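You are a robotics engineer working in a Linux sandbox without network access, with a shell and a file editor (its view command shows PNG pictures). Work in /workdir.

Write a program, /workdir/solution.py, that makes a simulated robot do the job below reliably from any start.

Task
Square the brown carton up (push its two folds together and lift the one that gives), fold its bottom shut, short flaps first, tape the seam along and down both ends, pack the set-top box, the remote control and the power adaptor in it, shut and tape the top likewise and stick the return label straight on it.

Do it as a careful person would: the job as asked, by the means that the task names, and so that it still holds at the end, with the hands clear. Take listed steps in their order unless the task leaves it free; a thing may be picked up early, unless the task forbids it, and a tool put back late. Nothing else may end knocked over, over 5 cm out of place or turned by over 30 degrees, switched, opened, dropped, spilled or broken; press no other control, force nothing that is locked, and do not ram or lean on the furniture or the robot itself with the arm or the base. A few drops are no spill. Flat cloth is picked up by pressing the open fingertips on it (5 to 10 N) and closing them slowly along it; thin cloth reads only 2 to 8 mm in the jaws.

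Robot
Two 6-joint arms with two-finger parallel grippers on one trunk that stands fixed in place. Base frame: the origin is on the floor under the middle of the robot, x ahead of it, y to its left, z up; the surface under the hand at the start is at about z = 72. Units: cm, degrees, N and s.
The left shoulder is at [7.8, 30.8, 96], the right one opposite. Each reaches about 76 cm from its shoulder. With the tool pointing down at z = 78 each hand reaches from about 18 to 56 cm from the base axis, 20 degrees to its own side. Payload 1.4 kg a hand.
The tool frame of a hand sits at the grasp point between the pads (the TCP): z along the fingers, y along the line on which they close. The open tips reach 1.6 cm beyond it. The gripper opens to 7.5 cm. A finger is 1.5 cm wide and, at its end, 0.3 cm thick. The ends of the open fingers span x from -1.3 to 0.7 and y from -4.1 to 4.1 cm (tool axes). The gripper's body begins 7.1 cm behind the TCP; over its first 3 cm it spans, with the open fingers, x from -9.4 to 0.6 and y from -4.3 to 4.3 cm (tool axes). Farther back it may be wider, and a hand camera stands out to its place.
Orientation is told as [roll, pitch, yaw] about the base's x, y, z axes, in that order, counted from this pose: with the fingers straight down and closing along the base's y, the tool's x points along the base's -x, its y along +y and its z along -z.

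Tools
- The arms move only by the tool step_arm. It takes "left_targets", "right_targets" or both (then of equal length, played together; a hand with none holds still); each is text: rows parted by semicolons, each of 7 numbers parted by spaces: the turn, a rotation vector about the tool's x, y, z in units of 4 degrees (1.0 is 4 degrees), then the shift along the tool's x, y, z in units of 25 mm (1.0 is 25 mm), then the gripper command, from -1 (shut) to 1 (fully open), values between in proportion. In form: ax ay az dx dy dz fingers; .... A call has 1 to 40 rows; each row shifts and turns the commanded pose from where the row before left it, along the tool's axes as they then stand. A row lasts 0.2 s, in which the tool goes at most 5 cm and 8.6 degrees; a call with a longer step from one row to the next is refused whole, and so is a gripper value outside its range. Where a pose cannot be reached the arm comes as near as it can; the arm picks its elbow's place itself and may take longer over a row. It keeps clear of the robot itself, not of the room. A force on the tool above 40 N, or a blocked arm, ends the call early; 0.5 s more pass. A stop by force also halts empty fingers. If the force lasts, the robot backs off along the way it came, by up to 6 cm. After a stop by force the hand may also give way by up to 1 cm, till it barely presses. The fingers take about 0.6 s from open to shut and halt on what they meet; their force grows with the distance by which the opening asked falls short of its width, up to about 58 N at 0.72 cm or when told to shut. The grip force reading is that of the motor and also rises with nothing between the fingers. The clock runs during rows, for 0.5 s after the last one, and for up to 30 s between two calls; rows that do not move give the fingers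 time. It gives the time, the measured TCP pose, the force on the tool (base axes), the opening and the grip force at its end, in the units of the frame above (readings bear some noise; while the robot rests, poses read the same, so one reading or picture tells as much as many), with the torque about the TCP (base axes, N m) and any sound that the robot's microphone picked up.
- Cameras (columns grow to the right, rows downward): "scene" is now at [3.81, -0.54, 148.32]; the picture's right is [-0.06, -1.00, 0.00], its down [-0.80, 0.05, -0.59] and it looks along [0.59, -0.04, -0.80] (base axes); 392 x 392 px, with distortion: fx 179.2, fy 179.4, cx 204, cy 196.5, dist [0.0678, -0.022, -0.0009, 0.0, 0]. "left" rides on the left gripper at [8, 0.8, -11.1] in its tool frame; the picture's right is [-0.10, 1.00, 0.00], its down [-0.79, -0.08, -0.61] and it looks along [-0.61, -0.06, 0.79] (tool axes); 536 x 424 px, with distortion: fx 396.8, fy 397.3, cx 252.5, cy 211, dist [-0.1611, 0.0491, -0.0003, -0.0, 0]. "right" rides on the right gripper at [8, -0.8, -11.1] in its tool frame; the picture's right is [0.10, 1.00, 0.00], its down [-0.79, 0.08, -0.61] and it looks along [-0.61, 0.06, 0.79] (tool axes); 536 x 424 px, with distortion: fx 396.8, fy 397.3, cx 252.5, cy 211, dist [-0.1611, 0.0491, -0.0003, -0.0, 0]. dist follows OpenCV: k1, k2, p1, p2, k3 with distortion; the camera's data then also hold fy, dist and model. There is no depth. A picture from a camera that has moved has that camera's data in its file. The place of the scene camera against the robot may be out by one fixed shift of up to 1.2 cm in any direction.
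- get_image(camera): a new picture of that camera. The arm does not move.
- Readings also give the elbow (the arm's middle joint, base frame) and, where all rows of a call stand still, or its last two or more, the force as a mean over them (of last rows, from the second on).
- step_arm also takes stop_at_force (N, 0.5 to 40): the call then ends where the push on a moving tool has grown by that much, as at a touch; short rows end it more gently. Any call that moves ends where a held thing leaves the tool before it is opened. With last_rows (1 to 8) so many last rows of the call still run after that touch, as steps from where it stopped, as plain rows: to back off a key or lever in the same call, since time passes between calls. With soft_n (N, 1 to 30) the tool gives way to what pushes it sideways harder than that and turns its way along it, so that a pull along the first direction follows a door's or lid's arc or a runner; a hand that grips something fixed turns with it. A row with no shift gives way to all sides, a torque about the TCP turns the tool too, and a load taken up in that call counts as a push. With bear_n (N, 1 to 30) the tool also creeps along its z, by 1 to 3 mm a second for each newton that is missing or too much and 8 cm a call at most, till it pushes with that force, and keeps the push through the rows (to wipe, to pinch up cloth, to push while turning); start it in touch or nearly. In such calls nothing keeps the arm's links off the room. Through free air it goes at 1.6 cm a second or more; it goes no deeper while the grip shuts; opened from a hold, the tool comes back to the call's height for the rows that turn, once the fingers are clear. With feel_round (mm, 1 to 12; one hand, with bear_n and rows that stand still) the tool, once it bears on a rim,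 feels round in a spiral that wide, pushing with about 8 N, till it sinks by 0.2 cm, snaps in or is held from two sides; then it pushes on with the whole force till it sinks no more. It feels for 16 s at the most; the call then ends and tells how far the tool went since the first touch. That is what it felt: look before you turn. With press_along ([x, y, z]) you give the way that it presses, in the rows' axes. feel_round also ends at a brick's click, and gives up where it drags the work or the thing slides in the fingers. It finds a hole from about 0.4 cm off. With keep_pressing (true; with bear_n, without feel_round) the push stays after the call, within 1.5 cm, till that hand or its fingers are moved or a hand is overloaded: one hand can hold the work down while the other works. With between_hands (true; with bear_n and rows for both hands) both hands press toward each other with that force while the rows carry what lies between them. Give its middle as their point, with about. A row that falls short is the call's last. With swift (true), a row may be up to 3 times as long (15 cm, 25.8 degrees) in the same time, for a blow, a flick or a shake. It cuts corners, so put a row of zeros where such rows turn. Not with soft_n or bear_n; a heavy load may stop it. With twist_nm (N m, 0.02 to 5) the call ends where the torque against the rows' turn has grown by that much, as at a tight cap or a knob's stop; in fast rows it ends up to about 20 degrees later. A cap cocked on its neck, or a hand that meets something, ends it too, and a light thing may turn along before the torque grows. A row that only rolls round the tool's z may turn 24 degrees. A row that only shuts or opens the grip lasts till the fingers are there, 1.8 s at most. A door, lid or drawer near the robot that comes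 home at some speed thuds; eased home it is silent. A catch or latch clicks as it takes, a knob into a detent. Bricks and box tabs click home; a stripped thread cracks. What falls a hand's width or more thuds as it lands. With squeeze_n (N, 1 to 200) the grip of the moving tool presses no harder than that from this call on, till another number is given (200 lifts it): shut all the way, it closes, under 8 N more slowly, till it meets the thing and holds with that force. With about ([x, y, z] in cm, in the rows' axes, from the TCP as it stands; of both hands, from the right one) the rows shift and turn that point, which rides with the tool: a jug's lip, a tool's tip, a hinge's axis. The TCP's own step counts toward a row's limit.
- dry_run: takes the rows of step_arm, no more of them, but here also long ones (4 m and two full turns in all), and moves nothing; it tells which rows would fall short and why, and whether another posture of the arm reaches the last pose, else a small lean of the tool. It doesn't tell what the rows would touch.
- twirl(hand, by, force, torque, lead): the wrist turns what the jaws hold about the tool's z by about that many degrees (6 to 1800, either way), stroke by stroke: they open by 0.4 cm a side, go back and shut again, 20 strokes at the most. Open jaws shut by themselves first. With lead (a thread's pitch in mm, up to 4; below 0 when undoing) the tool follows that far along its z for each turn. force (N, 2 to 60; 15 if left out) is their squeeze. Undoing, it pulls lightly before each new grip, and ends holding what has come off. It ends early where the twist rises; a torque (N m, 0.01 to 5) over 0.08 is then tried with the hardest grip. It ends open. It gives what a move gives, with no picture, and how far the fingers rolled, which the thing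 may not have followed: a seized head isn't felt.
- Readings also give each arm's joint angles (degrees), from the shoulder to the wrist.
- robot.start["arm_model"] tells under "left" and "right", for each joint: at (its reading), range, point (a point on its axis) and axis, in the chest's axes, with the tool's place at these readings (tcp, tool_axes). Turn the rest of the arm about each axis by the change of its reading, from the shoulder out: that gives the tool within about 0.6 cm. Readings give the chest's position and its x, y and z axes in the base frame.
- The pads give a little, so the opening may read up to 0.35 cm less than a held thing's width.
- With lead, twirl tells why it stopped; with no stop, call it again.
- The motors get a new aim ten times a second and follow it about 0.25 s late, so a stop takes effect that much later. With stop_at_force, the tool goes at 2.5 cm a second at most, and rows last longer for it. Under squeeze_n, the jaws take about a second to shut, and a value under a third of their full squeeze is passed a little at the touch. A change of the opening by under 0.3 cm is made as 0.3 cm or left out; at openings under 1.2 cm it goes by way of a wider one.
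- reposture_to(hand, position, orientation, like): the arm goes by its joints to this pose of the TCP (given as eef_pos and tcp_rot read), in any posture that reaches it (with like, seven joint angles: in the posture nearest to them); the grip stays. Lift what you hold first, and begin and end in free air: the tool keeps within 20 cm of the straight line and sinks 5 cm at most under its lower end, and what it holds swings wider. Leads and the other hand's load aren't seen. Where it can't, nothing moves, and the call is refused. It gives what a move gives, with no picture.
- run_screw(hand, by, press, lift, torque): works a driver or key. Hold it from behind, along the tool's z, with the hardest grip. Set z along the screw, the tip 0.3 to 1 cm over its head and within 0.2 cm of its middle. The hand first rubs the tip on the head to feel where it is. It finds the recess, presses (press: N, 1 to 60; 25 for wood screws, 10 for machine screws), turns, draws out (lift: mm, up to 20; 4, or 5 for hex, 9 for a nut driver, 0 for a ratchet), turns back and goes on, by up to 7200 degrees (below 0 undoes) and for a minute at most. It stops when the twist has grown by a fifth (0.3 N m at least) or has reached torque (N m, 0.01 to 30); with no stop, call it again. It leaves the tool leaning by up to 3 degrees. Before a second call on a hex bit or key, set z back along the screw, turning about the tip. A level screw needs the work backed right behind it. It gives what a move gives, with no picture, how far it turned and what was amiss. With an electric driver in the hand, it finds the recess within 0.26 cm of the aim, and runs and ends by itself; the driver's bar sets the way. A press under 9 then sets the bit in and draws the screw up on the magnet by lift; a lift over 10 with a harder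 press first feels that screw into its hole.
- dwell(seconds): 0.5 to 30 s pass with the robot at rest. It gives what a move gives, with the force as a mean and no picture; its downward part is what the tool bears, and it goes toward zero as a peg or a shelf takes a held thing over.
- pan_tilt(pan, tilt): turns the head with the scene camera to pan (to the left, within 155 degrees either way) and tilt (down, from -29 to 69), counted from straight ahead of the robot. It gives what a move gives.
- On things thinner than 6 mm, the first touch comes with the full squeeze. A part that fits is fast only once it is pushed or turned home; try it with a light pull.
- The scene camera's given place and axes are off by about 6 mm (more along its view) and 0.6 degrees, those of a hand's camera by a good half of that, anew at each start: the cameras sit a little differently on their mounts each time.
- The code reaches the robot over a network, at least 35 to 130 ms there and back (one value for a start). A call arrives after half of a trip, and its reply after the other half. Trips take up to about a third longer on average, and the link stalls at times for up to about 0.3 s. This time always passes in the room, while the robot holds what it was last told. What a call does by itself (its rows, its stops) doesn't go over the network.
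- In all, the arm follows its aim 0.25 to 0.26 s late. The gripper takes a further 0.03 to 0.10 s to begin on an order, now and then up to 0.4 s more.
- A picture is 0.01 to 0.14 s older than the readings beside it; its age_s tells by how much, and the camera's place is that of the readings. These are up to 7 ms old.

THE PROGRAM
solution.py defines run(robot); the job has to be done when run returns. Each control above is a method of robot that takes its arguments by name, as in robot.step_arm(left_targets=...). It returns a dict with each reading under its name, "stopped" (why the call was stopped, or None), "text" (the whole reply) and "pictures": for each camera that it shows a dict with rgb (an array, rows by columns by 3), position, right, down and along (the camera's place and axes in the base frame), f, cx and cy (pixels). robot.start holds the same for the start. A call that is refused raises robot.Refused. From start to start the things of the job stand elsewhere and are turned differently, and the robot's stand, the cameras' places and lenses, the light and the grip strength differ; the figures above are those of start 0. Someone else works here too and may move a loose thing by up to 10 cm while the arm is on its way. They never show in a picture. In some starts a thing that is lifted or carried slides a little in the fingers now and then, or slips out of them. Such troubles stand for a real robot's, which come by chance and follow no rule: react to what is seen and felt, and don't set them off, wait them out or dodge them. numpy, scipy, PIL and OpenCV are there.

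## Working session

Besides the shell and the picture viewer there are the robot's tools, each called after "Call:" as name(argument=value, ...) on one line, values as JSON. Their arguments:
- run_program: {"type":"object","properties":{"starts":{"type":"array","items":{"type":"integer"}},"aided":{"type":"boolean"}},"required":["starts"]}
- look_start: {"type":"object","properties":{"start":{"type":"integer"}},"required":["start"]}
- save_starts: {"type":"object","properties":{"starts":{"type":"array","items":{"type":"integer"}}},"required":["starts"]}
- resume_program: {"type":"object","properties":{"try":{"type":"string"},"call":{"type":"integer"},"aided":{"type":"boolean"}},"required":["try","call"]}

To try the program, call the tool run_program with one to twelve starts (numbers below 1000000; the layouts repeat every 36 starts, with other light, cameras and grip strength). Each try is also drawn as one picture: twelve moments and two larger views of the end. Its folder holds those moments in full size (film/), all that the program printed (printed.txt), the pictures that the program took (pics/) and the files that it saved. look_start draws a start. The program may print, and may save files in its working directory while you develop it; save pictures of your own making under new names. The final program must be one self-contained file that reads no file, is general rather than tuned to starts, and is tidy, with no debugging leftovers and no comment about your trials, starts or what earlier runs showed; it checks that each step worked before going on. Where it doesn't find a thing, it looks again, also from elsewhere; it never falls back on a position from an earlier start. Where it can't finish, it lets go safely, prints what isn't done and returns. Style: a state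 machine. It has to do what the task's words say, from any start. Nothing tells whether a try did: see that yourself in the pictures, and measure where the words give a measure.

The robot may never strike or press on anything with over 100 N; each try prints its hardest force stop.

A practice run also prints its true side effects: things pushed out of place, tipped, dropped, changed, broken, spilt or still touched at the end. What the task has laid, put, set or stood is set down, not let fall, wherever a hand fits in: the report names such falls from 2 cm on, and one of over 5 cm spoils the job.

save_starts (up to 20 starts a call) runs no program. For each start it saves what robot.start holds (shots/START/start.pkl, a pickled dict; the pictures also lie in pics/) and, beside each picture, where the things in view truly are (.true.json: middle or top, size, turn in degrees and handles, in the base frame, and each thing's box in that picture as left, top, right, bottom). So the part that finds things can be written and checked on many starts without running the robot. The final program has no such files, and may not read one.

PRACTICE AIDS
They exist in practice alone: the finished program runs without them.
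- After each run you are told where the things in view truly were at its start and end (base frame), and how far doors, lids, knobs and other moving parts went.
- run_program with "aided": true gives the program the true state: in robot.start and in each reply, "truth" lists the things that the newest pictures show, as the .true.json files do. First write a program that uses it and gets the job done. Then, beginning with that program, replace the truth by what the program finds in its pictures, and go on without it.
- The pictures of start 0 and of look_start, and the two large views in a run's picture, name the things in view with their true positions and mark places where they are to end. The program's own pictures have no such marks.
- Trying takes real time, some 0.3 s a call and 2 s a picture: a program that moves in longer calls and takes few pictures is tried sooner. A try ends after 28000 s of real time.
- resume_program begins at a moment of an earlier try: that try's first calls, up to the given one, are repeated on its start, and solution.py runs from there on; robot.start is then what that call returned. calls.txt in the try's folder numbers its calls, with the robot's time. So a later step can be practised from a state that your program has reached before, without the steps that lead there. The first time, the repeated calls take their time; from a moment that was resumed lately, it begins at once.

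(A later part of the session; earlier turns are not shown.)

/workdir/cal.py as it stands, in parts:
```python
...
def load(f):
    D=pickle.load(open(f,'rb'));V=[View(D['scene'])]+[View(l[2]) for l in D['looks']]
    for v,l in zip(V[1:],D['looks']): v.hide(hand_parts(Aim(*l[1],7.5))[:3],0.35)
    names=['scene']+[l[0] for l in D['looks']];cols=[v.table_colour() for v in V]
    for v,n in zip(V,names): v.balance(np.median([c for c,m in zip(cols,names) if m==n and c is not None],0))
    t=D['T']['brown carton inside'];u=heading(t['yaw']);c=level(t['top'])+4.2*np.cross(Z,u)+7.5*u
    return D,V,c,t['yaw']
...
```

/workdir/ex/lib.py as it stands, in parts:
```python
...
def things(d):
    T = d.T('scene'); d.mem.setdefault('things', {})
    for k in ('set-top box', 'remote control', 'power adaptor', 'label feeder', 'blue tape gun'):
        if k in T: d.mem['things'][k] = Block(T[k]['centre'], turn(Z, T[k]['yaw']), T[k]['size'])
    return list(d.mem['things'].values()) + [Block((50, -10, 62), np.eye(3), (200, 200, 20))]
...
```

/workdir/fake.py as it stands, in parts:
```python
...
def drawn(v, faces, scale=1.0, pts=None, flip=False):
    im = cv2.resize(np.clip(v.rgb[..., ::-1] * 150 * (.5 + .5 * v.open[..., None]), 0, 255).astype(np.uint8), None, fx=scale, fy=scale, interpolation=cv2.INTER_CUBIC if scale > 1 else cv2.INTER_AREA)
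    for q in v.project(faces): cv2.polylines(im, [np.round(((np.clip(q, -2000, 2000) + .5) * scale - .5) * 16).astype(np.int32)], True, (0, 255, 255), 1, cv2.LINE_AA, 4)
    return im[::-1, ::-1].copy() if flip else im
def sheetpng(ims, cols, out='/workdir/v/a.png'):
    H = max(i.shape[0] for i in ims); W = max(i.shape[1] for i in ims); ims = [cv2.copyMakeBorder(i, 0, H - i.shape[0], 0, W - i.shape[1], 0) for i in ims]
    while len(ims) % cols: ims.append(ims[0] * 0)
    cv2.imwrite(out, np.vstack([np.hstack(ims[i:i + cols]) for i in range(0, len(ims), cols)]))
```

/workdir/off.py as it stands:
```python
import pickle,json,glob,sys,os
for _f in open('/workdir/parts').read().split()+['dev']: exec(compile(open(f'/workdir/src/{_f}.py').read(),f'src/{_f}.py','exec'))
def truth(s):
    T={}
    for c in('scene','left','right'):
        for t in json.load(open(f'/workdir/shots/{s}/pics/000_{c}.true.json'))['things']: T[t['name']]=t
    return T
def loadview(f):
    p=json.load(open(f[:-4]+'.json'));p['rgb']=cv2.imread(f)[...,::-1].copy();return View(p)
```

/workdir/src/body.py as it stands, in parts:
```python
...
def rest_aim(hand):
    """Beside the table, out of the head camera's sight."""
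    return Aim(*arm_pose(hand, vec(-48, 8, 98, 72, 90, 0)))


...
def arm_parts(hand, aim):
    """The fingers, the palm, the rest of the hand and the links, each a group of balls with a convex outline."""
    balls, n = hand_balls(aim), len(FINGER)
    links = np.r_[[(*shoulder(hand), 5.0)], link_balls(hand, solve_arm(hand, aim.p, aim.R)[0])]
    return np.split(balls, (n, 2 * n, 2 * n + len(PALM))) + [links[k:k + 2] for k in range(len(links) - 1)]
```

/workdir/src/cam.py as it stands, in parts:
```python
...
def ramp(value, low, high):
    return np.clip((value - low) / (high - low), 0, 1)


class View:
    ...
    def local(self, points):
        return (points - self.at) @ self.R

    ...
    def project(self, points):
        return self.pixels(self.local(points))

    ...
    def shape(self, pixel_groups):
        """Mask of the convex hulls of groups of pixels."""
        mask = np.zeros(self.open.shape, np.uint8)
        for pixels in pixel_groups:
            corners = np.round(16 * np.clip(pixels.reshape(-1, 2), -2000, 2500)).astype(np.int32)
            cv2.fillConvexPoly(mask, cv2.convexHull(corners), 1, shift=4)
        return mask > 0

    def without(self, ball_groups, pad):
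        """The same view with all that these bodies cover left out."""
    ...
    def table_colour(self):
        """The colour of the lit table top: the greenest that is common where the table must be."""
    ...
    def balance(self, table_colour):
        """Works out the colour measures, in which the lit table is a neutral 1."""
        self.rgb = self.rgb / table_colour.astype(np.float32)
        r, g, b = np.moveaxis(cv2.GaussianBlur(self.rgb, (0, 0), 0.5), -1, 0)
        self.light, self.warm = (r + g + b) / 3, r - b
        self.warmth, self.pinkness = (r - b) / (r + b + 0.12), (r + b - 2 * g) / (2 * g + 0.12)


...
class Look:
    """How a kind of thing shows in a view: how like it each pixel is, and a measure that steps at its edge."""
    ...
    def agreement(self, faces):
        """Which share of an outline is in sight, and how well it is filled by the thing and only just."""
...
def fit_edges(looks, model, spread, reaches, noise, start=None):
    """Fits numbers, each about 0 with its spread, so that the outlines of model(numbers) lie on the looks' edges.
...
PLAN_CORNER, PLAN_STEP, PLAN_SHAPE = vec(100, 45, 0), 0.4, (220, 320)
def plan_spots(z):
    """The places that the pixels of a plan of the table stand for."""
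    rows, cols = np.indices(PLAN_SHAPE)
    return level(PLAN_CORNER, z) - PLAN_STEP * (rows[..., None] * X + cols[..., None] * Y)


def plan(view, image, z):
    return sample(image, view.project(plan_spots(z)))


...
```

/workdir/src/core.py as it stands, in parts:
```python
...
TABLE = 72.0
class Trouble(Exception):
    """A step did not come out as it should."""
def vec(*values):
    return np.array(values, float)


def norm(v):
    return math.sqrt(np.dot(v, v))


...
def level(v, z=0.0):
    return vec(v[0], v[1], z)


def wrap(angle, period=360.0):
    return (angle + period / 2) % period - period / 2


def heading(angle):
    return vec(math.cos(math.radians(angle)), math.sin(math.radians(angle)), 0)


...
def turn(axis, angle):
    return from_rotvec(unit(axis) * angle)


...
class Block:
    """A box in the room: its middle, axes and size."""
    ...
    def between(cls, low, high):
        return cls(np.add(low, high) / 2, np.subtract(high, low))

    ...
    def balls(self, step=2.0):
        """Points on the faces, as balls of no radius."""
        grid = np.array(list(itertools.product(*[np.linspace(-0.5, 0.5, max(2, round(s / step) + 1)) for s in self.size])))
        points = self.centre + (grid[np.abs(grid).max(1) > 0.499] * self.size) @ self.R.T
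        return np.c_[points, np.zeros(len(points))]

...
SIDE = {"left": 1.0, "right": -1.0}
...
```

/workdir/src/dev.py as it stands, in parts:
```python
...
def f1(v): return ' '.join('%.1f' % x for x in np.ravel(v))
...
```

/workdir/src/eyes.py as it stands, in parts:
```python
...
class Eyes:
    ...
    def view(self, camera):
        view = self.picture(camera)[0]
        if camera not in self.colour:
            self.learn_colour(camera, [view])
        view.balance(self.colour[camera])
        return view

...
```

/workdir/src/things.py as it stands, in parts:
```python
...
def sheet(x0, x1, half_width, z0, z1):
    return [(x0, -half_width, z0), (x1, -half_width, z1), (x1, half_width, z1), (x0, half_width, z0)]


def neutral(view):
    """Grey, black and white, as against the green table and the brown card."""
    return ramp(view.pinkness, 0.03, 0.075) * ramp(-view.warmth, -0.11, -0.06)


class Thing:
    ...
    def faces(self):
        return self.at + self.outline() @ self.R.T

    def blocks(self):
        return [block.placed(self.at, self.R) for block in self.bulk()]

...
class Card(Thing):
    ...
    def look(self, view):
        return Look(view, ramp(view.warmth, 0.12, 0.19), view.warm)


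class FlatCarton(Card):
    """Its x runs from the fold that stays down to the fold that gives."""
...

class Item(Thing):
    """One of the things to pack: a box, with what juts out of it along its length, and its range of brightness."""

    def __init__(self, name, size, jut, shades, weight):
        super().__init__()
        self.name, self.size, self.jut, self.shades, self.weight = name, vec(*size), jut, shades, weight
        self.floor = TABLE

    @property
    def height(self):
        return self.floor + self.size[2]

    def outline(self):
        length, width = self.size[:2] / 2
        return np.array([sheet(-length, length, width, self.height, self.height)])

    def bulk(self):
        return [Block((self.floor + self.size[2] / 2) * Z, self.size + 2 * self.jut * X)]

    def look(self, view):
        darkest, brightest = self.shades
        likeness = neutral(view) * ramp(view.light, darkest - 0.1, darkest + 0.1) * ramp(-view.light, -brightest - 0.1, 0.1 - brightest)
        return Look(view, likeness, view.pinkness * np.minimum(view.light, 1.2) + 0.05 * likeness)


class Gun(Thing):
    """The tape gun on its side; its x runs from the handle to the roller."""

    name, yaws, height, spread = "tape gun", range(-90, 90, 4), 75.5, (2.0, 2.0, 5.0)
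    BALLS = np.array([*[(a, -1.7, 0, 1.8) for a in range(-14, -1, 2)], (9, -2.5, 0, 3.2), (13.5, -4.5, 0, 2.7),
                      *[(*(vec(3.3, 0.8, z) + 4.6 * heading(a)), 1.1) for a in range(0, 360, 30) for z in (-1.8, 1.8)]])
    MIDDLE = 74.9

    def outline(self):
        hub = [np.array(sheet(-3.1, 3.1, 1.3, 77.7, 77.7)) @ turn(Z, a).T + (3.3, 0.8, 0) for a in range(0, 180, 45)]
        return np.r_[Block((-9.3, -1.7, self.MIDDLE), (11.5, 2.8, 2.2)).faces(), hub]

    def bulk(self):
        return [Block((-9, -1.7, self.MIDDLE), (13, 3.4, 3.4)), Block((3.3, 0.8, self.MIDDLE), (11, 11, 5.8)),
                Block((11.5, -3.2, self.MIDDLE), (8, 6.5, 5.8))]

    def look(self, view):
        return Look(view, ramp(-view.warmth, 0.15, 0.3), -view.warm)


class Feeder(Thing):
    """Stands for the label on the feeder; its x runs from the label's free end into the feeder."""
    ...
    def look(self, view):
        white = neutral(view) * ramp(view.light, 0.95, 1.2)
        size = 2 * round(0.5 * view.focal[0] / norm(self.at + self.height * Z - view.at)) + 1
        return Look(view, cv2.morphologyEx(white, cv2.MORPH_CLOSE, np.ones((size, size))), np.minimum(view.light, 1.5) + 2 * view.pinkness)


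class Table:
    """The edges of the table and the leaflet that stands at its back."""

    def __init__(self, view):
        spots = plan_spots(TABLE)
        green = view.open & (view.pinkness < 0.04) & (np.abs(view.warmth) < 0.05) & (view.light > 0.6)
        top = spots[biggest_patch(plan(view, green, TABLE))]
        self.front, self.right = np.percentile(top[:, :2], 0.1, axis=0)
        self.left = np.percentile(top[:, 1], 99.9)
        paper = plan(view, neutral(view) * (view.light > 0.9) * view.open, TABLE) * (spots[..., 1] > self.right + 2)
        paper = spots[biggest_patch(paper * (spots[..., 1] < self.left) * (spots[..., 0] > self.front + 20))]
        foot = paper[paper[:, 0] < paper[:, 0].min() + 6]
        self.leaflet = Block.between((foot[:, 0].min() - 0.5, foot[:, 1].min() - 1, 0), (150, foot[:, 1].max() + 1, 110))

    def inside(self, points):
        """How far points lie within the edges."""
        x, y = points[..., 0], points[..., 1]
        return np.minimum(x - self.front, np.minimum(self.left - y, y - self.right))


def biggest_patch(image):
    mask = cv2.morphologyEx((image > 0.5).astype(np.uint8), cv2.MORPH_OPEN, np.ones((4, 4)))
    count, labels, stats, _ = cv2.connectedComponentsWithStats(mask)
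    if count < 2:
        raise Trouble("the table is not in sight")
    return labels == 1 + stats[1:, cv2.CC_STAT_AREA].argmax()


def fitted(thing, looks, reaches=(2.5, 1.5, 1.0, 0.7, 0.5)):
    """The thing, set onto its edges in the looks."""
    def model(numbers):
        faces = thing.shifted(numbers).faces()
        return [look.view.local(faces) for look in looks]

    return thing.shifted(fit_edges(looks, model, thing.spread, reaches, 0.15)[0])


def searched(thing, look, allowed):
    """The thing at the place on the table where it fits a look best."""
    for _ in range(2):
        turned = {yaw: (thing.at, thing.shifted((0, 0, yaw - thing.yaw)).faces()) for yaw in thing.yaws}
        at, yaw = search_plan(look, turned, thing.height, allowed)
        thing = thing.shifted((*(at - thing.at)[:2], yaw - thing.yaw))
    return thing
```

View /workdir/v/a.png

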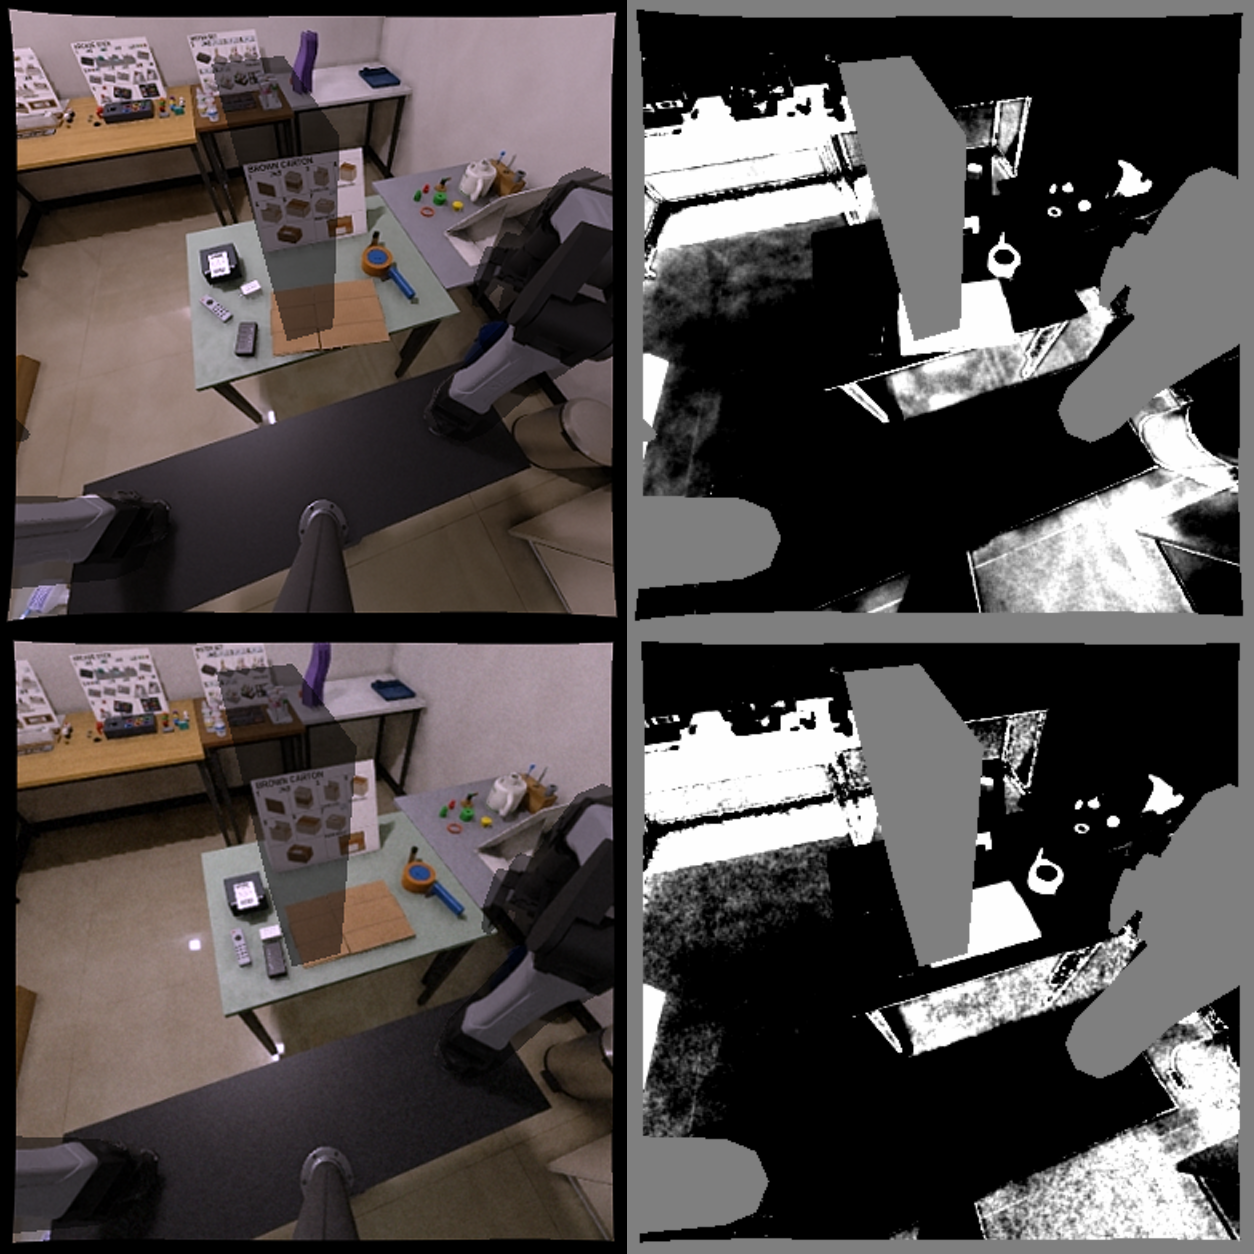

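```bash
cd /workdir && python - <<'E'
from fake import *
for s in (0,3,7,16,20,24,27,32):
    f=sorted(glob.glob(f'runs/040_start{s}/pics/*_scene.png'))[1];v=loadview(f);v.balance(v.table_colour());T=truth(s)
    t=T['brown carton inside'];c=level(t['top'])+4.2*heading(t['yaw']+90)+7.5*heading(t['yaw'])
    r,g,b=np.moveaxis(cv2.GaussianBlur(v.rgb,(0,0),.5)+.06,-1,0);red=(r-g)/(r+g)
    st=lambda m:' '.join('%s %s'%(n,np.percentile(x[m],(5,50,95)).round(2)) for n,x in (('w',v.warmth),('r',red),('p',v.pinkness)))
    card=v.shape([v.project(c+np.array(sheet(-16,16,10,73,73))@turn(Z,t['yaw']).T)])
    tb=Table(v);fl=v.shape([v.project(vec((tb.front-3,5,72),(tb.front-3,-40,72),(21,-40,72),(21,5,72)))])
    rt=v.shape([v.project(vec((tb.front+2,tb.left-80,72),(tb.front+2,tb.left-85,72),(tb.front+40,tb.left-85,72),(tb.front+40,tb.left-80,72)))])
    print(s,'card',st(card),'\n   floor',st(fl) if tb.front>26 else '','\n   right',st(rt),'L %.2f'%np.median(v.light[rt]))
E
```

```text
0 card w [0.25 0.27 0.29] r [0.14 0.15 0.16] p [0.05 0.06 0.07] 
   floor w [0.11 0.14 0.2 ] r [0.06 0.07 0.1 ] p [-0.02  0.01  0.05] 
   right w [-0.    0.    0.16] r [-0.02 -0.01  0.07] p [-0.03 -0.02  0.01] L 0.83
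3 card w [0.26 0.28 0.29] r [0.14 0.15 0.15] p [0.05 0.06 0.07] 
   floor w [0.16 0.19 0.23] r [0.07 0.08 0.09] p [-0.04 -0.02  0.  ] 
   right w [-0.01  0.01  0.01] r [-0.01 -0.01  0.01] p [-0.03 -0.02  0.02] L 0.87
7 card w [0.26 0.27 0.29] r [0.14 0.15 0.16] p [0.05 0.06 0.07] 
   floor w [0.15 0.17 0.21] r [0.06 0.07 0.09] p [-0.03 -0.01  0.01] 
   right w [-0.    0.01  0.01] r [-0.01 -0.    0.  ] p [-0.02 -0.02  0.  ] L 0.85
16 card w [0.26 0.28 0.3 ] r [0.14 0.15 0.16] p [0.05 0.06 0.08] 
   floor  
   right w [0.   0.01 0.03] r [-0.01 -0.    0.02] p [-0.04 -0.02  0.02] L 0.79
20 card w [0.25 0.27 0.29] r [0.14 0.15 0.15] p [0.04 0.06 0.07] 
   floor w [0.11 0.18 0.23] r [0.05 0.07 0.08] p [-0.07 -0.03  0.03] 
   right w [-0.13  0.    0.04] r [-0.05 -0.01  0.01] p [-0.03 -0.02  0.04] L 0.84
24 card w [0.25 0.27 0.28] r [0.14 0.15 0.15] p [0.05 0.06 0.07] 
   floor w [0.17 0.19 0.25] r [0.07 0.08 0.1 ] p [-0.04 -0.02  0.01] 
   right w [-0.07  0.01  0.02] r [-0.03 -0.    0.  ] p [-0.03 -0.02  0.03] L 0.81
27 card w [0.25 0.27 0.28] r [0.14 0.14 0.15] p [0.05 0.05 0.06] 
   floor w [0.15 0.17 0.21] r [0.06 0.07 0.08] p [-0.04 -0.02 -0.  ] 
   right w [-0.    0.    0.01] r [-0.01 -0.01  0.  ] p [-0.03 -0.02  0.  ] L 0.87
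32 card w [0.26 0.28 0.3 ] r [0.14 0.15 0.16] p [0.04 0.06 0.07] 
   floor  
   right w [-0.    0.01  0.01] r [-0.01 -0.01  0.  ] p [-0.03 -0.02  0.  ] L 0.84
```

```bash
cd /workdir && python - <<'E'
s=open('src/cam.py').read()
s=s.replace('''        self.warmth, self.pinkness = (r - b) / (r + b + 0.12), (r + b - 2 * g) / (2 * g + 0.12)
''','''        self.warmth, self.redness = (r - b) / (r + b + 0.12), (r - g) / (r + g + 0.12)
        self.pinkness = (r + b - 2 * g) / (2 * g + 0.12)
''')
open('src/cam.py','w').write(s)
s=open('src/things.py').read()
s=s.replace("ramp(view.warmth, 0.12, 0.19), view.warm)","ramp(view.warmth, 0.12, 0.19) * ramp(view.redness, 0.075, 0.115), view.warm)")
a=s.index('class Table');b=s.index('    def inside(')
s=s[:a]+'''class Table:
    """The edges of the table and the leaflet that stands at its back."""

    def __init__(self, view):
        spots = plan_spots(TABLE)
        green = view.open & (np.abs(view.pinkness) < 0.05) & (np.abs(view.warmth) < 0.05) & (view.light > 0.55)
        top = spots[patches(plan(view, green, TABLE), 100)]
        self.front, self.right = np.percentile(top[:, :2], 0.1, axis=0)
        self.left = np.percentile(top[:, 1], 99.9)
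        paper = plan(view, neutral(view) * (view.light > 0.6) * view.open, TABLE)
        paper = spots[patches(paper * (self.inside(spots) > 2) * (spots[..., 0] > self.front + 20), 220)]
        foot = paper[paper[:, 0] < paper[:, 0].min() + 8]
        self.leaflet = Block.between((foot[:, 0].min() - 0.5, foot[:, 1].min() - 1, TABLE), (120, foot[:, 1].max() + 1, 104))

'''+s[b:]
a=s.index('def biggest_patch');b=s.index('def fitted')
s=s[:a]+'''def patches(image, area):
    """The patches of a plan that cover at least so many square centimetres."""
    mask = cv2.morphologyEx((image > 0.5).astype(np.uint8), cv2.MORPH_OPEN, np.ones((4, 4)))
    _, labels, stats, _ = cv2.connectedComponentsWithStats(mask)
    found = (labels > 0) & (stats[labels, cv2.CC_STAT_AREA] * PLAN_STEP ** 2 >= area)
    if not found.any():
        raise Trouble("the table is not in sight")
    return found


'''+s[b:]
open('src/things.py','w').write(s)
E
cat > t_find.py <<'E'
from fake import *
def mk(d):
    v=object.__new__(View);v.__dict__.update(d);v.rgb=v.rgb.astype(np.float32);v.balance(np.ones(3));return v
t0=time.time();ims=[];err={}
for s in (0,3,16,20,24,32,7,27,13,25,22,14):
    f=glob.glob(f'runs/040_start{s}/d.pkl');D=pickle.load(open(f[0],'rb')) if f else None
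    if D: v=mk(D['scene']);T=D['T']
    else:
        v=loadview(sorted(glob.glob(f'runs/0[34][09]_start{s}/pics/*_scene.png'))[-1]).without(sum((arm_parts(h,rest_aim(h)) for h in SIDE),[]),.9);v.balance(v.table_colour());T=truth(s)
    tb=Table(v);allowed=tb.inside(plan_spots(TABLE))>0
    w=v.without([tb.leaflet.balls(50)],0)
    o='%2d F%.0f L%.0f R%.0f lf %.0f %.0f|'%(s,tb.front,tb.left,tb.right,tb.leaflet.centre[0]-tb.leaflet.size[0]/2-tb.front,tb.leaflet.size[1]);found=[];g=None
    for th,n in ((FlatCarton(),'brown carton inside'),(Gun(),'blue tape gun'),(Feeder(),'return label'),(Item('a',(6.2,4.2,3),1.7,(1.0,9),1),'power adaptor'),(Item('s',(11,5.6,2.8),0,(-1,.85),1),'set-top box'),(Item('r',(13.5,3.8,2),0,(-1,9),1),'remote control')):
        l=th.look(w);th=searched(th,l,allowed);l=th.look(w);th=fitted(th,[l]);found.append(th);ag=l.agreement(th.faces());th2=th;ag2=(0,0)
        if D and n in D['looks']:
            l2=th.look(mk(D['looks'][n]));th2=fitted(th,[l,l2]);ag2=l2.agreement(th2.faces())
            if s in (0,3,24,32): ims.append(drawn(l2.view,th2.faces(),.55,flip=True))
        if not isinstance(th,(Card,Gun)): w=w.without([b.balls(50) for b in th.blocks()],0.2)
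        if n not in T: o+=' -';continue
        t=T[n];y=t['yaw']+90*(n=='return label');c=level(t.get('centre',t.get('top')))
        if 'inside' in n: c=c+4.2*heading(y+90)+7.5*heading(y);g=th.at-c;gy=th.yaw-y;c0=c
        else: c=c0+g+turn(Z,gy)@(c-c0);y+=gy
        for k,(x,a) in enumerate(((th,ag),(th2,ag2))):
            e=turn(Z,-y)@(x.at-c);dy=wrap(x.yaw-y,180)
            if k==0 or a[0]: err.setdefault((n,k),[]).append((*e[:2],dy,*a))
            if (k==0 or a[0]) and (norm(e)>1.2 or abs(dy)>5 or a[1]<.6): o+=' %s%d e[%s] %.0f ag %.2f %.2f'%(n[:6],k,f1(e[:2]),dy,*a)
    print(o)
for n,e in sorted(err.items()): print(n,np.median(e,0),np.std(e,0))
print(time.time()-t0);sheetpng(ims,5)
E
python - < t_find.py
```

```text
 0 F28 L15 R-73 lf 44 48| brown 0 e[1.2 -1.9] -2 ag 1.00 0.94 blue t0 e[1.1 0.6] 3 ag 1.00 0.79 blue t1 e[1.5 0.2] 4 ag 1.00 0.69
 3 F30 L26 R-61 lf 47 46| blue t1 e[0.8 0.5] 3 ag 1.00 0.57 set-to0 e[9.4 -58.7] 26 ag 0.99 0.63
16 F26 L15 R-71 lf 47 46| set-to0 e[-13.2 -53.9] 1 ag 0.99 0.68
20 F35 L17 R-70 lf 48 47| blue t1 e[1.1 0.5] 6 ag 0.65 0.80 power 1 e[-1.1 -0.6] -2 ag 1.00 0.85 set-to0 e[9.7 -58.9] 28 ag 0.99 0.64
24 F31 L28 R-60 lf 48 47| brown 0 e[-1.1 1.1] -1 ag 1.00 0.94 blue t0 e[1.4 0.2] 3 ag 1.00 0.72 blue t1 e[1.5 0.0] 5 ag 1.00 0.56 return1 e[-0.8 0.3] 2 ag 1.00 0.59 power 0 e[-1.5 0.3] 1 ag 0.99 0.81 power 1 e[-1.6 0.2] 1 ag 1.00 0.72 set-to0 e[-54.5 -26.7] -54 ag 1.00 0.63
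32 F19 L31 R-55 lf 47 46| set-to0 e[66.6 9.8] -57 ag 1.00 0.56
 7 F35 L26 R-61 lf 45 46| power 0 e[-1.0 0.5] 6 ag 0.99 0.74 set-to0 e[-0.4 0.6] -6 ag 1.00 0.64
27 F35 L27 R-59 lf 41 46| brown 0 e[-1.1 0.9] -0 ag 1.00 0.89 - power 0 e[-1.2 -0.5] 0 ag 0.99 0.83 set-to0 e[7.8 -58.8] 37 ag 0.99 0.61
13 F20 L21 R-65 lf 45 46| - set-to0 e[64.4 -11.6] -85 ag 1.00 0.67
25 F35 L26 R-61 lf 48 46| - power 0 e[-1.0 -0.3] 6 ag 0.99 0.70
22 F25 L11 R-76 lf 47 47| set-to0 e[6.5 -56.1] 14 ag 1.00 0.68
14 F25 L27 R-59 lf 45 46| brown 0 e[-1.4 0.4] -0 ag 1.00 0.92 set-to0 e[-69.2 25.2] 64 ag 1.00 0.66
('blue tape gun', 0) [0.68 0.58 3.26 1.   0.73] [0.31 0.14 0.94 0.   0.03]
('blue tape gun', 1) [0.96 0.32 3.95 1.   0.7 ] [0.45 0.18 0.83 0.13 0.09]
('brown carton inside', 0) [-0.11  0.1  -0.3   1.    0.92] [0.79 0.75 0.46 0.01 0.02]
('power adaptor', 0) [-0.84 -0.25  0.6   0.99  0.81] [0.23 0.39 2.57 0.   0.04]
('power adaptor', 1) [-0.83  0.    0.34  1.    0.88] [0.34 0.45 1.15 0.   0.06]
('remote control', 0) [-0.12 -0.09  0.95  1.    0.84] [0.35 0.26 0.95 0.   0.02]
('remote control', 1) [-0.3   0.1   0.17  1.    0.8 ] [0.55 0.27 0.73 0.   0.07]
('return label', 0) [-0.67  0.06  0.59  1.    0.87] [0.23 0.3  1.93 0.   0.03]
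('return label', 1) [-0.26  0.38  0.86  0.99  0.75] [0.27 0.25 0.89 0.01 0.14]
('set-top box', 0) [  3.4  -19.16   2.47   1.     0.65] [37.34 30.38 41.27  0.    0.04]
('set-top box', 1) [ 0.27 -0.7   1.73  1.    0.73] [0. 0. 0. 0. 0.]
22.141100645065308
```

View /workdir/v/a.png

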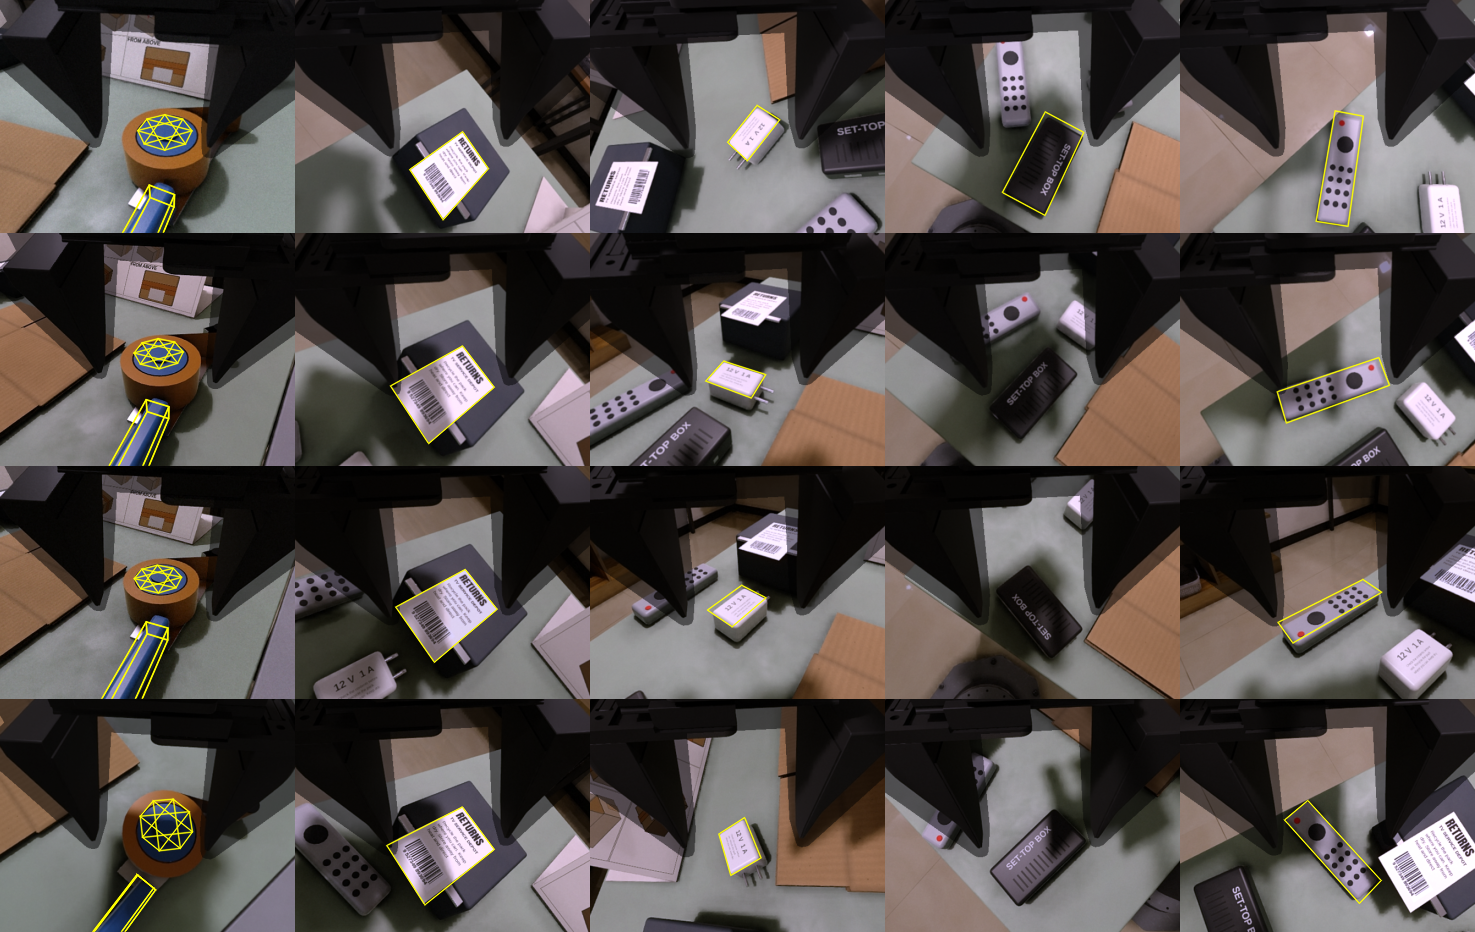

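```bash
cd /workdir && python - <<'E'
s=open('src/things.py').read()
s=s.replace('''    return ramp(view.pinkness, 0.03, 0.075) * ramp(-view.warmth, -0.11, -0.06)
''','''    return ramp(view.pinkness, 0.03, 0.075) * ramp(-view.warmth, -0.11, -0.06) * ramp(view.warmth, -0.22, -0.15)


def white_look(view, point):
    """Printed white near a point, lit or in shadow: neutral and about as bright as the brightest thing close by."""
    def square(size):
        return np.ones((2 * round(0.5 * size * view.focal[0] / norm(point - view.at)) + 1,) * 2)

    light = cv2.morphologyEx(view.light, cv2.MORPH_CLOSE, square(0.8))
    likeness = neutral(view) * ramp(light / (cv2.dilate(light, square(2.5)) + 0.01), 0.6, 0.8) * ramp(light, 0.55, 0.8)
    return Look(view, likeness, np.log(light + 0.1) + 3 * view.pinkness)
''')
a=s.index('class Item');b=s.index('class Gun')
s=s[:a]+'''class Item(Thing):
    """One of the things to pack: a box, known by its top face."""

    size, jut, weight, floor = vec(0, 0, 0), 0.0, 1.0, TABLE

    @property
    def height(self):
        return self.floor + self.size[2]

    def outline(self):
        length, width = self.size[:2] / 2
        return np.array([sheet(-length, length, width, self.height, self.height)])

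    def bulk(self):
        return [Block((self.floor + self.size[2] / 2) * Z, self.size + 2 * self.jut * X)]

    def look(self, view):
        return Look(view, neutral(view), view.pinkness)


class SetTopBox(Item):
    name, size, weight = "set-top box", vec(11, 5.6, 2.8), 1.5

    def look(self, view):
        return Look(view, neutral(view) * ramp(-view.light, -1.05, -0.8), view.pinkness - 0.2 * view.light)


class Remote(Item):
    name, size, weight = "remote control", vec(13.5, 3.8, 2), 0.8


class Adaptor(Item):
    """Its prongs jut out of one end."""

    name, size, jut, weight = "power adaptor", vec(6.2, 4.2, 3), 1.7, 0.8

    def look(self, view):
        return white_look(view, level(self.at, self.height))


'''+s[b:]
a=s.index('        white = neutral(view) * ramp(view.light, 0.95');b=s.index('class Table')
s=s[:a]+'        return white_look(view, level(self.at, self.height))\n\n\n'+s[b:]
s=s.replace("self.left = np.percentile(top[:, 1], 99.9)","self.back, self.left = np.percentile(top[:, :2], 99.9, axis=0)")
s=s.replace("return np.minimum(x - self.front, np.minimum(self.left - y, y - self.right))","return np.min([x - self.front, self.back - x, self.left - y, y - self.right], 0)")
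open('src/things.py','w').write(s)
s=open('t_find.py').read()
s=s.replace("(Item('a',(6.2,4.2,3),1.7,(1.0,9),1),'power adaptor'),(Item('s',(11,5.6,2.8),0,(-1,.85),1),'set-top box'),(Item('r',(13.5,3.8,2),0,(-1,9),1),'remote control')","(SetTopBox(),'set-top box'),(Remote(),'remote control'),(Adaptor(),'power adaptor')").replace("isinstance(th,(Card,Gun))","isinstance(th,Card)")
s=s.replace("        for k,(x,a) in","        if n=='power adaptor': c=c-.85*heading(y)\n        if n=='blue tape gun' and D: G.append((c,y,l,l2))\n        for k,(x,a) in").replace("t0=time","G=[];t0=time")
s+='''
def gun(p):
    hub=[np.array(sheet(-(3.4+p[3]),3.4+p[3],.414*(3.4+p[3]),77.5+p[2],77.5+p[2]))@turn(Z,a).T+(3.8+p[0],1.2+p[1],0) for a in range(0,180,45)]
    return np.r_[Block((-9+p[4],-1.7+p[5],74.9),(12+p[6],3+p[7],2.3+p[8]),turn(Z,p[9])).faces(),hub]
L=[l for g in G for l in g[2:]]
x,sd,n=fit_edges(L,lambda p:[l.view.local(g[0]+gun(p)@turn(Z,g[1]).T) for g in G for l in g[2:]],[1]*9+[4],(1.5,1.2,1,.8,.6,.6),.15);print(x,sd)
sheetpng(ims[5:15]+[drawn(g[3].view,g[0]+gun(x)@turn(Z,g[1]).T,.55,flip=True) for g in G[:5]],5)
'''
open('t_find.py','w').write(s)
E
python - < t_find.py
```

```text
 0 F28 L15 R-73 lf 44 48| brown 0 e[1.2 -1.9] -2 ag 1.00 0.94 blue t0 e[1.1 0.6] 3 ag 1.00 0.79 blue t1 e[1.5 0.2] 4 ag 1.00 0.69
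 3 F30 L26 R-61 lf 47 46| blue t1 e[0.8 0.5] 3 ag 1.00 0.57 set-to1 e[-0.4 -0.3] 1 ag 1.00 0.45
16 F26 L15 R-71 lf 47 46| set-to1 e[-0.6 0.2] 0 ag 1.00 0.22Traceback (most recent call last):
  File "<stdin>", line 10, in <module>
  File "src/things.py", line 161, in __init__
    paper = spots[patches(paper * (self.inside(spots) > 2) * (spots[..., 0] > self.front + 20), 220)]
                  ~~~~~~~^^^^^^^^^^^^^^^^^^^^^^^^^^^^^^^^^^^^^^^^^^^^^^^^^^^^^^^^^^^^^^^^^^^^^^^^^^^
  File "src/things.py", line 177, in patches
    raise Trouble("the table is not in sight")
off.Trouble: the table is not in sight
```

View /workdir/v/a.png

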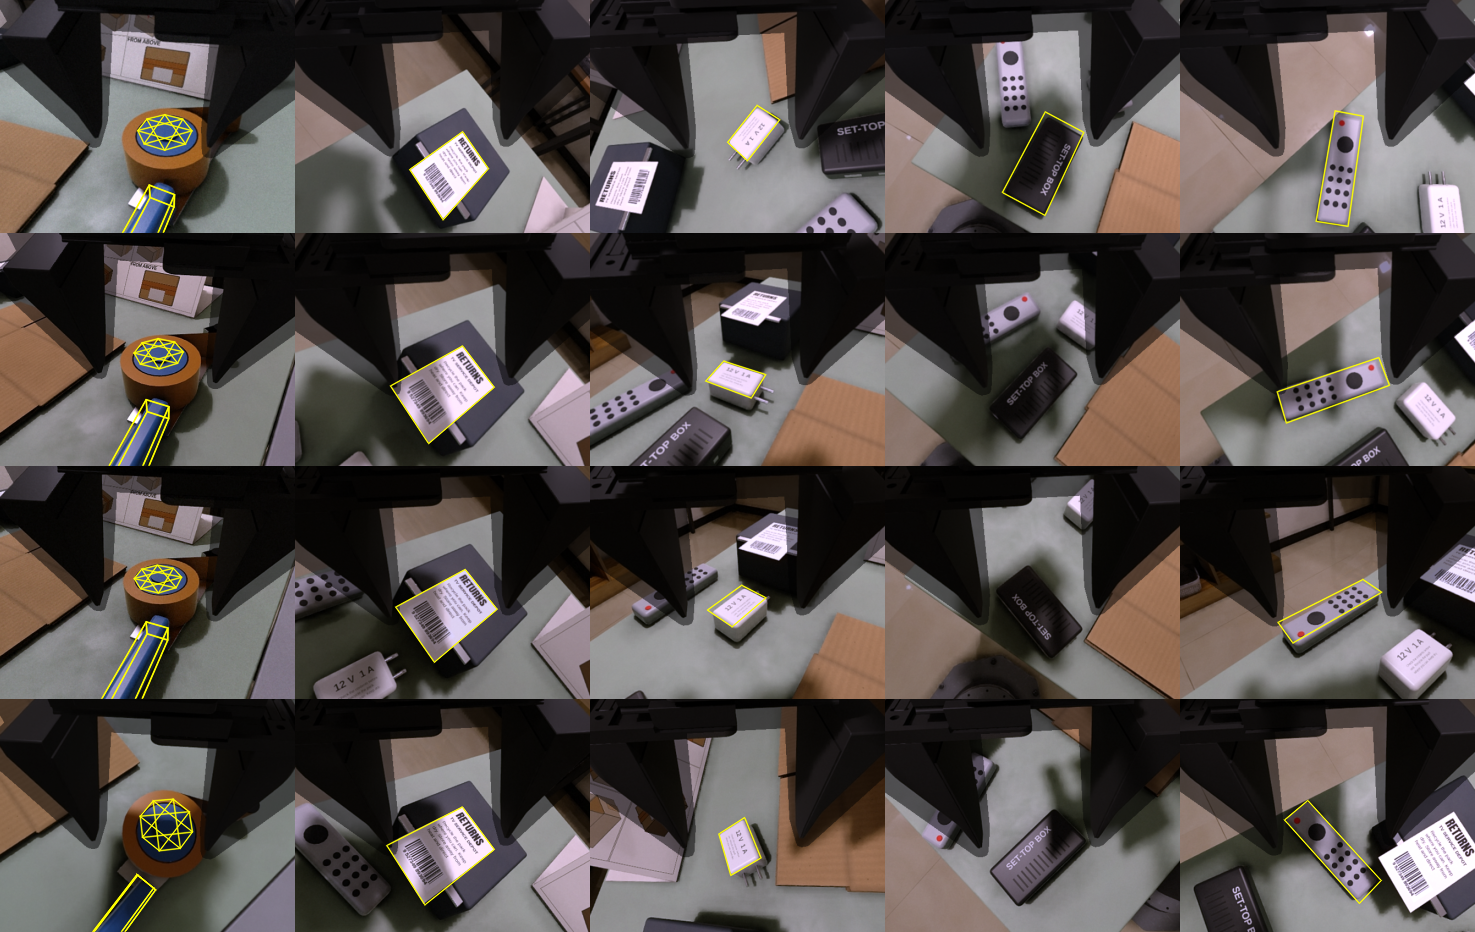

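```bash
cd /workdir && rm v/a.png; python - <<'E'
s=open('src/things.py').read()
s=s.replace("paper = spots[patches(paper * (self.inside(spots) > 2) * (spots[..., 0] > self.front + 20), 220)]","paper = spots[patches(paper * (self.inside(spots) > 0.5) * (spots[..., 0] > self.front + 38), 150)]")
open('src/things.py','w').write(s)
E
python - < t_find.py; python - <<'E'
from fake import *
def mk(d):
    v=object.__new__(View);v.__dict__.update(d);v.rgb=v.rgb.astype(np.float32);v.balance(np.ones(3));return v
ims=[]
for s in (3,16,24):
    v=mk(pickle.load(open(f'runs/040_start{s}/d.pkl','rb'))['looks']['set-top box'])
    g=lambda im:cv2.resize(np.dstack([np.clip(im*255,0,255).astype(np.uint8)]*3)[::-1,::-1],None,fx=.55,fy=.55,interpolation=cv2.INTER_AREA)
    ims+=[g(v.light),g(.4+4*v.pinkness),g(SetTopBox().look(v).likeness),g((v.light<.15)*1.+(v.light<.25)*.4)]
sheetpng(ims,4,'v/b.png')
E
```

```text
 0 F28 L15 R-73 lf 44 48| brown 0 e[1.2 -1.9] -2 ag 1.00 0.94 blue t0 e[1.1 0.6] 3 ag 1.00 0.79 blue t1 e[1.5 0.2] 4 ag 1.00 0.69
 3 F30 L26 R-61 lf 47 46| blue t1 e[0.8 0.5] 3 ag 1.00 0.57 set-to1 e[-0.4 -0.3] 1 ag 1.00 0.45
16 F26 L15 R-71 lf 47 46| set-to1 e[-0.6 0.2] 0 ag 1.00 0.22
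20 F35 L17 R-70 lf 48 47| blue t1 e[1.1 0.5] 6 ag 0.65 0.80
24 F31 L28 R-60 lf 48 47| brown 0 e[-1.1 1.1] -1 ag 1.00 0.94 blue t0 e[1.4 0.2] 3 ag 1.00 0.72 blue t1 e[1.5 0.0] 5 ag 1.00 0.56 set-to1 e[-0.5 0.7] 0 ag 1.00 0.25
32 F19 L31 R-55 lf 47 46| return1 e[-0.1 0.2] 0 ag 0.98 0.59
 7 F35 L26 R-61 lf 45 46| power 0 e[-0.1 0.5] 6 ag 0.99 0.68
27 F35 L27 R-59 lf 41 46| brown 0 e[-1.1 0.9] -0 ag 1.00 0.89 -
13 F20 L21 R-65 lf 45 46| -
25 F35 L26 R-61 lf 48 46| -
22 F25 L11 R-76 lf 47 47|
14 F25 L27 R-59 lf 45 46| brown 0 e[-1.4 0.4] -0 ag 1.00 0.92
('blue tape gun', 0) [0.68 0.58 3.26 1.   0.73] [0.31 0.14 0.94 0.   0.03]
('blue tape gun', 1) [0.96 0.32 3.95 1.   0.7 ] [0.45 0.18 0.83 0.13 0.09]
('brown carton inside', 0) [-0.11  0.1  -0.3   1.    0.92] [0.79 0.75 0.46 0.01 0.02]
('power adaptor', 0) [-0.01 -0.16  1.03  0.99  0.75] [0.22 0.37 1.71 0.   0.04]
('power adaptor', 1) [-0.01  0.03  0.43  1.    0.86] [0.34 0.39 0.86 0.   0.06]
('remote control', 0) [-0.27 -0.06  0.68  1.    0.84] [0.45 0.26 0.96 0.   0.01]
('remote control', 1) [-0.44  0.15  0.3   1.    0.81] [0.56 0.26 0.68 0.   0.05]
('return label', 0) [-0.75  0.03  0.05  1.    0.79] [0.22 0.26 1.66 0.   0.02]
('return label', 1) [-0.27  0.37  0.4   0.99  0.74] [0.27 0.23 0.62 0.01 0.12]
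('set-top box', 0) [-0.14 -0.1  -0.24  1.    0.7 ] [0.41 0.36 1.42 0.   0.02]
('set-top box', 1) [-0.44 -0.16  0.29  1.    0.56] [0.48 0.35 0.48 0.   0.22]
22.590084552764893
[ 0.31 -0.17 -0.12 -0.01  1.36 -0.28  0.76 -1.12  0.27 -0.13] [0.12 0.08 0.12 0.06 0.06 0.07 0.13 0.15 0.23 0.92]
```

View /workdir/v/b.png

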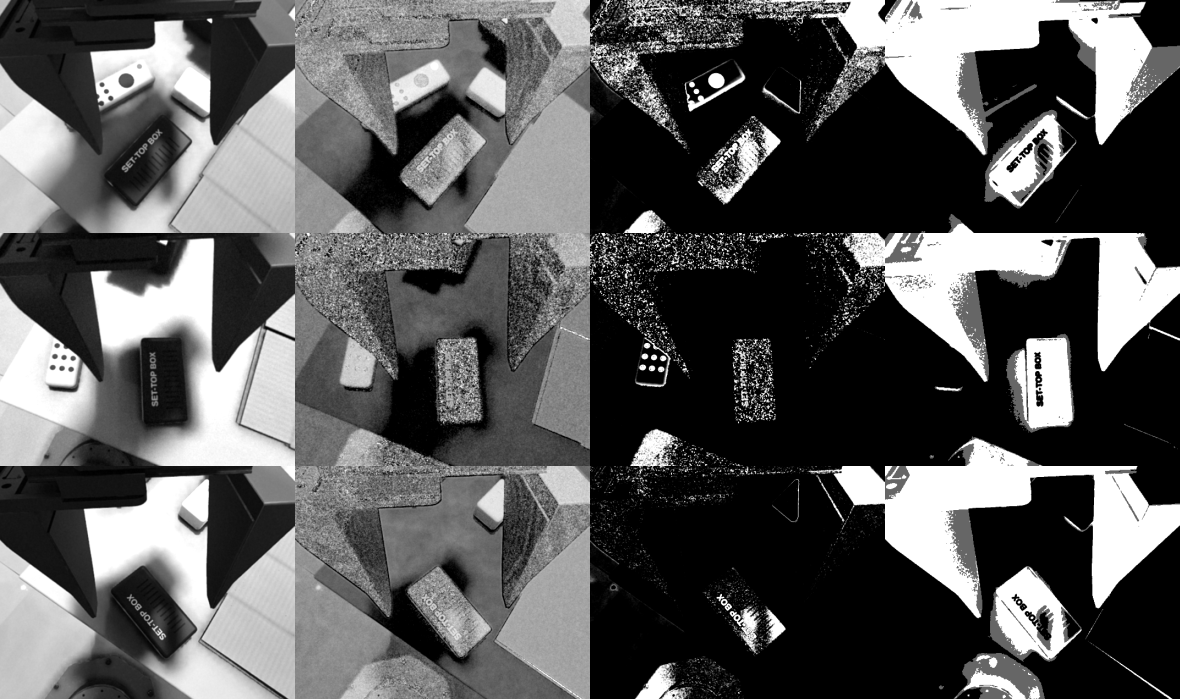

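```bash
cd /workdir && python - <<'E'
s=open('src/things.py').read()
s=s.replace('''    return ramp(view.pinkness, 0.03, 0.075) * ramp(-view.warmth, -0.11, -0.06) * ramp(view.warmth, -0.22, -0.15)
''','''    shade = 1 - ramp(view.light, 0.15, 0.55)
    pinkness, warmth = view.pinkness + 0.06 * shade, view.warmth - 0.14 * shade
    return ramp(pinkness, 0.03, 0.075) * ramp(-warmth, -0.11, -0.06) * ramp(view.warmth, -0.22, -0.15)
''')
s=s.replace("sheet(-3.1, 3.1, 1.3, 77.7, 77.7)) @ turn(Z, a).T + (3.3, 0.8, 0)","sheet(-3.4, 3.4, 1.4, 77.4, 77.4)) @ turn(Z, a).T + (4.1, 1.1, 0)")
s=s.replace("Block((-9.3, -1.7, self.MIDDLE), (11.5, 2.8, 2.2))","Block((-7.8, -1.85, self.MIDDLE), (12.8, 2.1, 2.6))")
s=s.replace("vec(3.3, 0.8, z) + 4.6","vec(4.1, 1.1, z) + 4.2").replace("Block((3.3, 0.8, self.MIDDLE), (11, 11, 5.8))","Block((4.1, 1.1, self.MIDDLE), (10.4, 10.4, 5.8))").replace("Block((-9, -1.7, self.MIDDLE), (13, 3.4, 3.4))","Block((-8.3, -1.7, self.MIDDLE), (14, 2.6, 3))")
open('src/things.py','w').write(s)
E
python - < t_find.py | tail -22
```

```text
20 F35 L17 R-70 lf 48 47|
24 F31 L28 R-60 lf 48 47| brown 0 e[-1.1 1.1] -1 ag 1.00 0.94
32 F19 L31 R-55 lf 47 46|
 7 F35 L26 R-61 lf 45 46| power 0 e[-0.1 0.5] 6 ag 0.99 0.68
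27 F35 L27 R-59 lf 41 46| brown 0 e[-1.1 0.9] -0 ag 1.00 0.89 -
13 F20 L21 R-65 lf 45 46| -
25 F35 L26 R-61 lf 48 46| -
22 F25 L11 R-76 lf 47 47|
14 F25 L27 R-59 lf 45 46| brown 0 e[-1.4 0.4] -0 ag 1.00 0.92
('blue tape gun', 0) [-0.21  0.11  0.28  1.    0.71] [0.28 0.15 0.57 0.   0.02]
('blue tape gun', 1) [ 0.08 -0.13  0.68  1.    0.81] [0.32 0.18 0.6  0.12 0.1 ]
('brown carton inside', 0) [-0.11  0.1  -0.3   1.    0.92] [0.79 0.75 0.46 0.01 0.02]
('power adaptor', 0) [-0.01 -0.16  1.03  0.99  0.75] [0.22 0.37 1.75 0.   0.04]
('power adaptor', 1) [-0.01  0.03  0.43  1.    0.86] [0.34 0.39 0.93 0.   0.06]
('remote control', 0) [-0.26 -0.06  0.67  1.    0.84] [0.45 0.26 0.96 0.   0.01]
('remote control', 1) [-0.44  0.14  0.31  1.    0.85] [0.56 0.26 0.6  0.   0.03]
('return label', 0) [-0.75  0.03  0.05  1.    0.79] [0.22 0.26 1.66 0.   0.02]
('return label', 1) [-0.27  0.37  0.4   0.99  0.75] [0.27 0.23 0.62 0.01 0.12]
('set-top box', 0) [-0.15 -0.08  0.07  1.    0.73] [0.42 0.36 1.36 0.   0.02]
('set-top box', 1) [-0.5  -0.08  0.36  1.    0.83] [0.5  0.36 0.59 0.   0.08]
23.017303228378296
[ 0.31 -0.17 -0.12 -0.01  1.36 -0.28  0.76 -1.12  0.27 -0.13] [0.12 0.08 0.12 0.06 0.06 0.07 0.13 0.15 0.23 0.92]
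```

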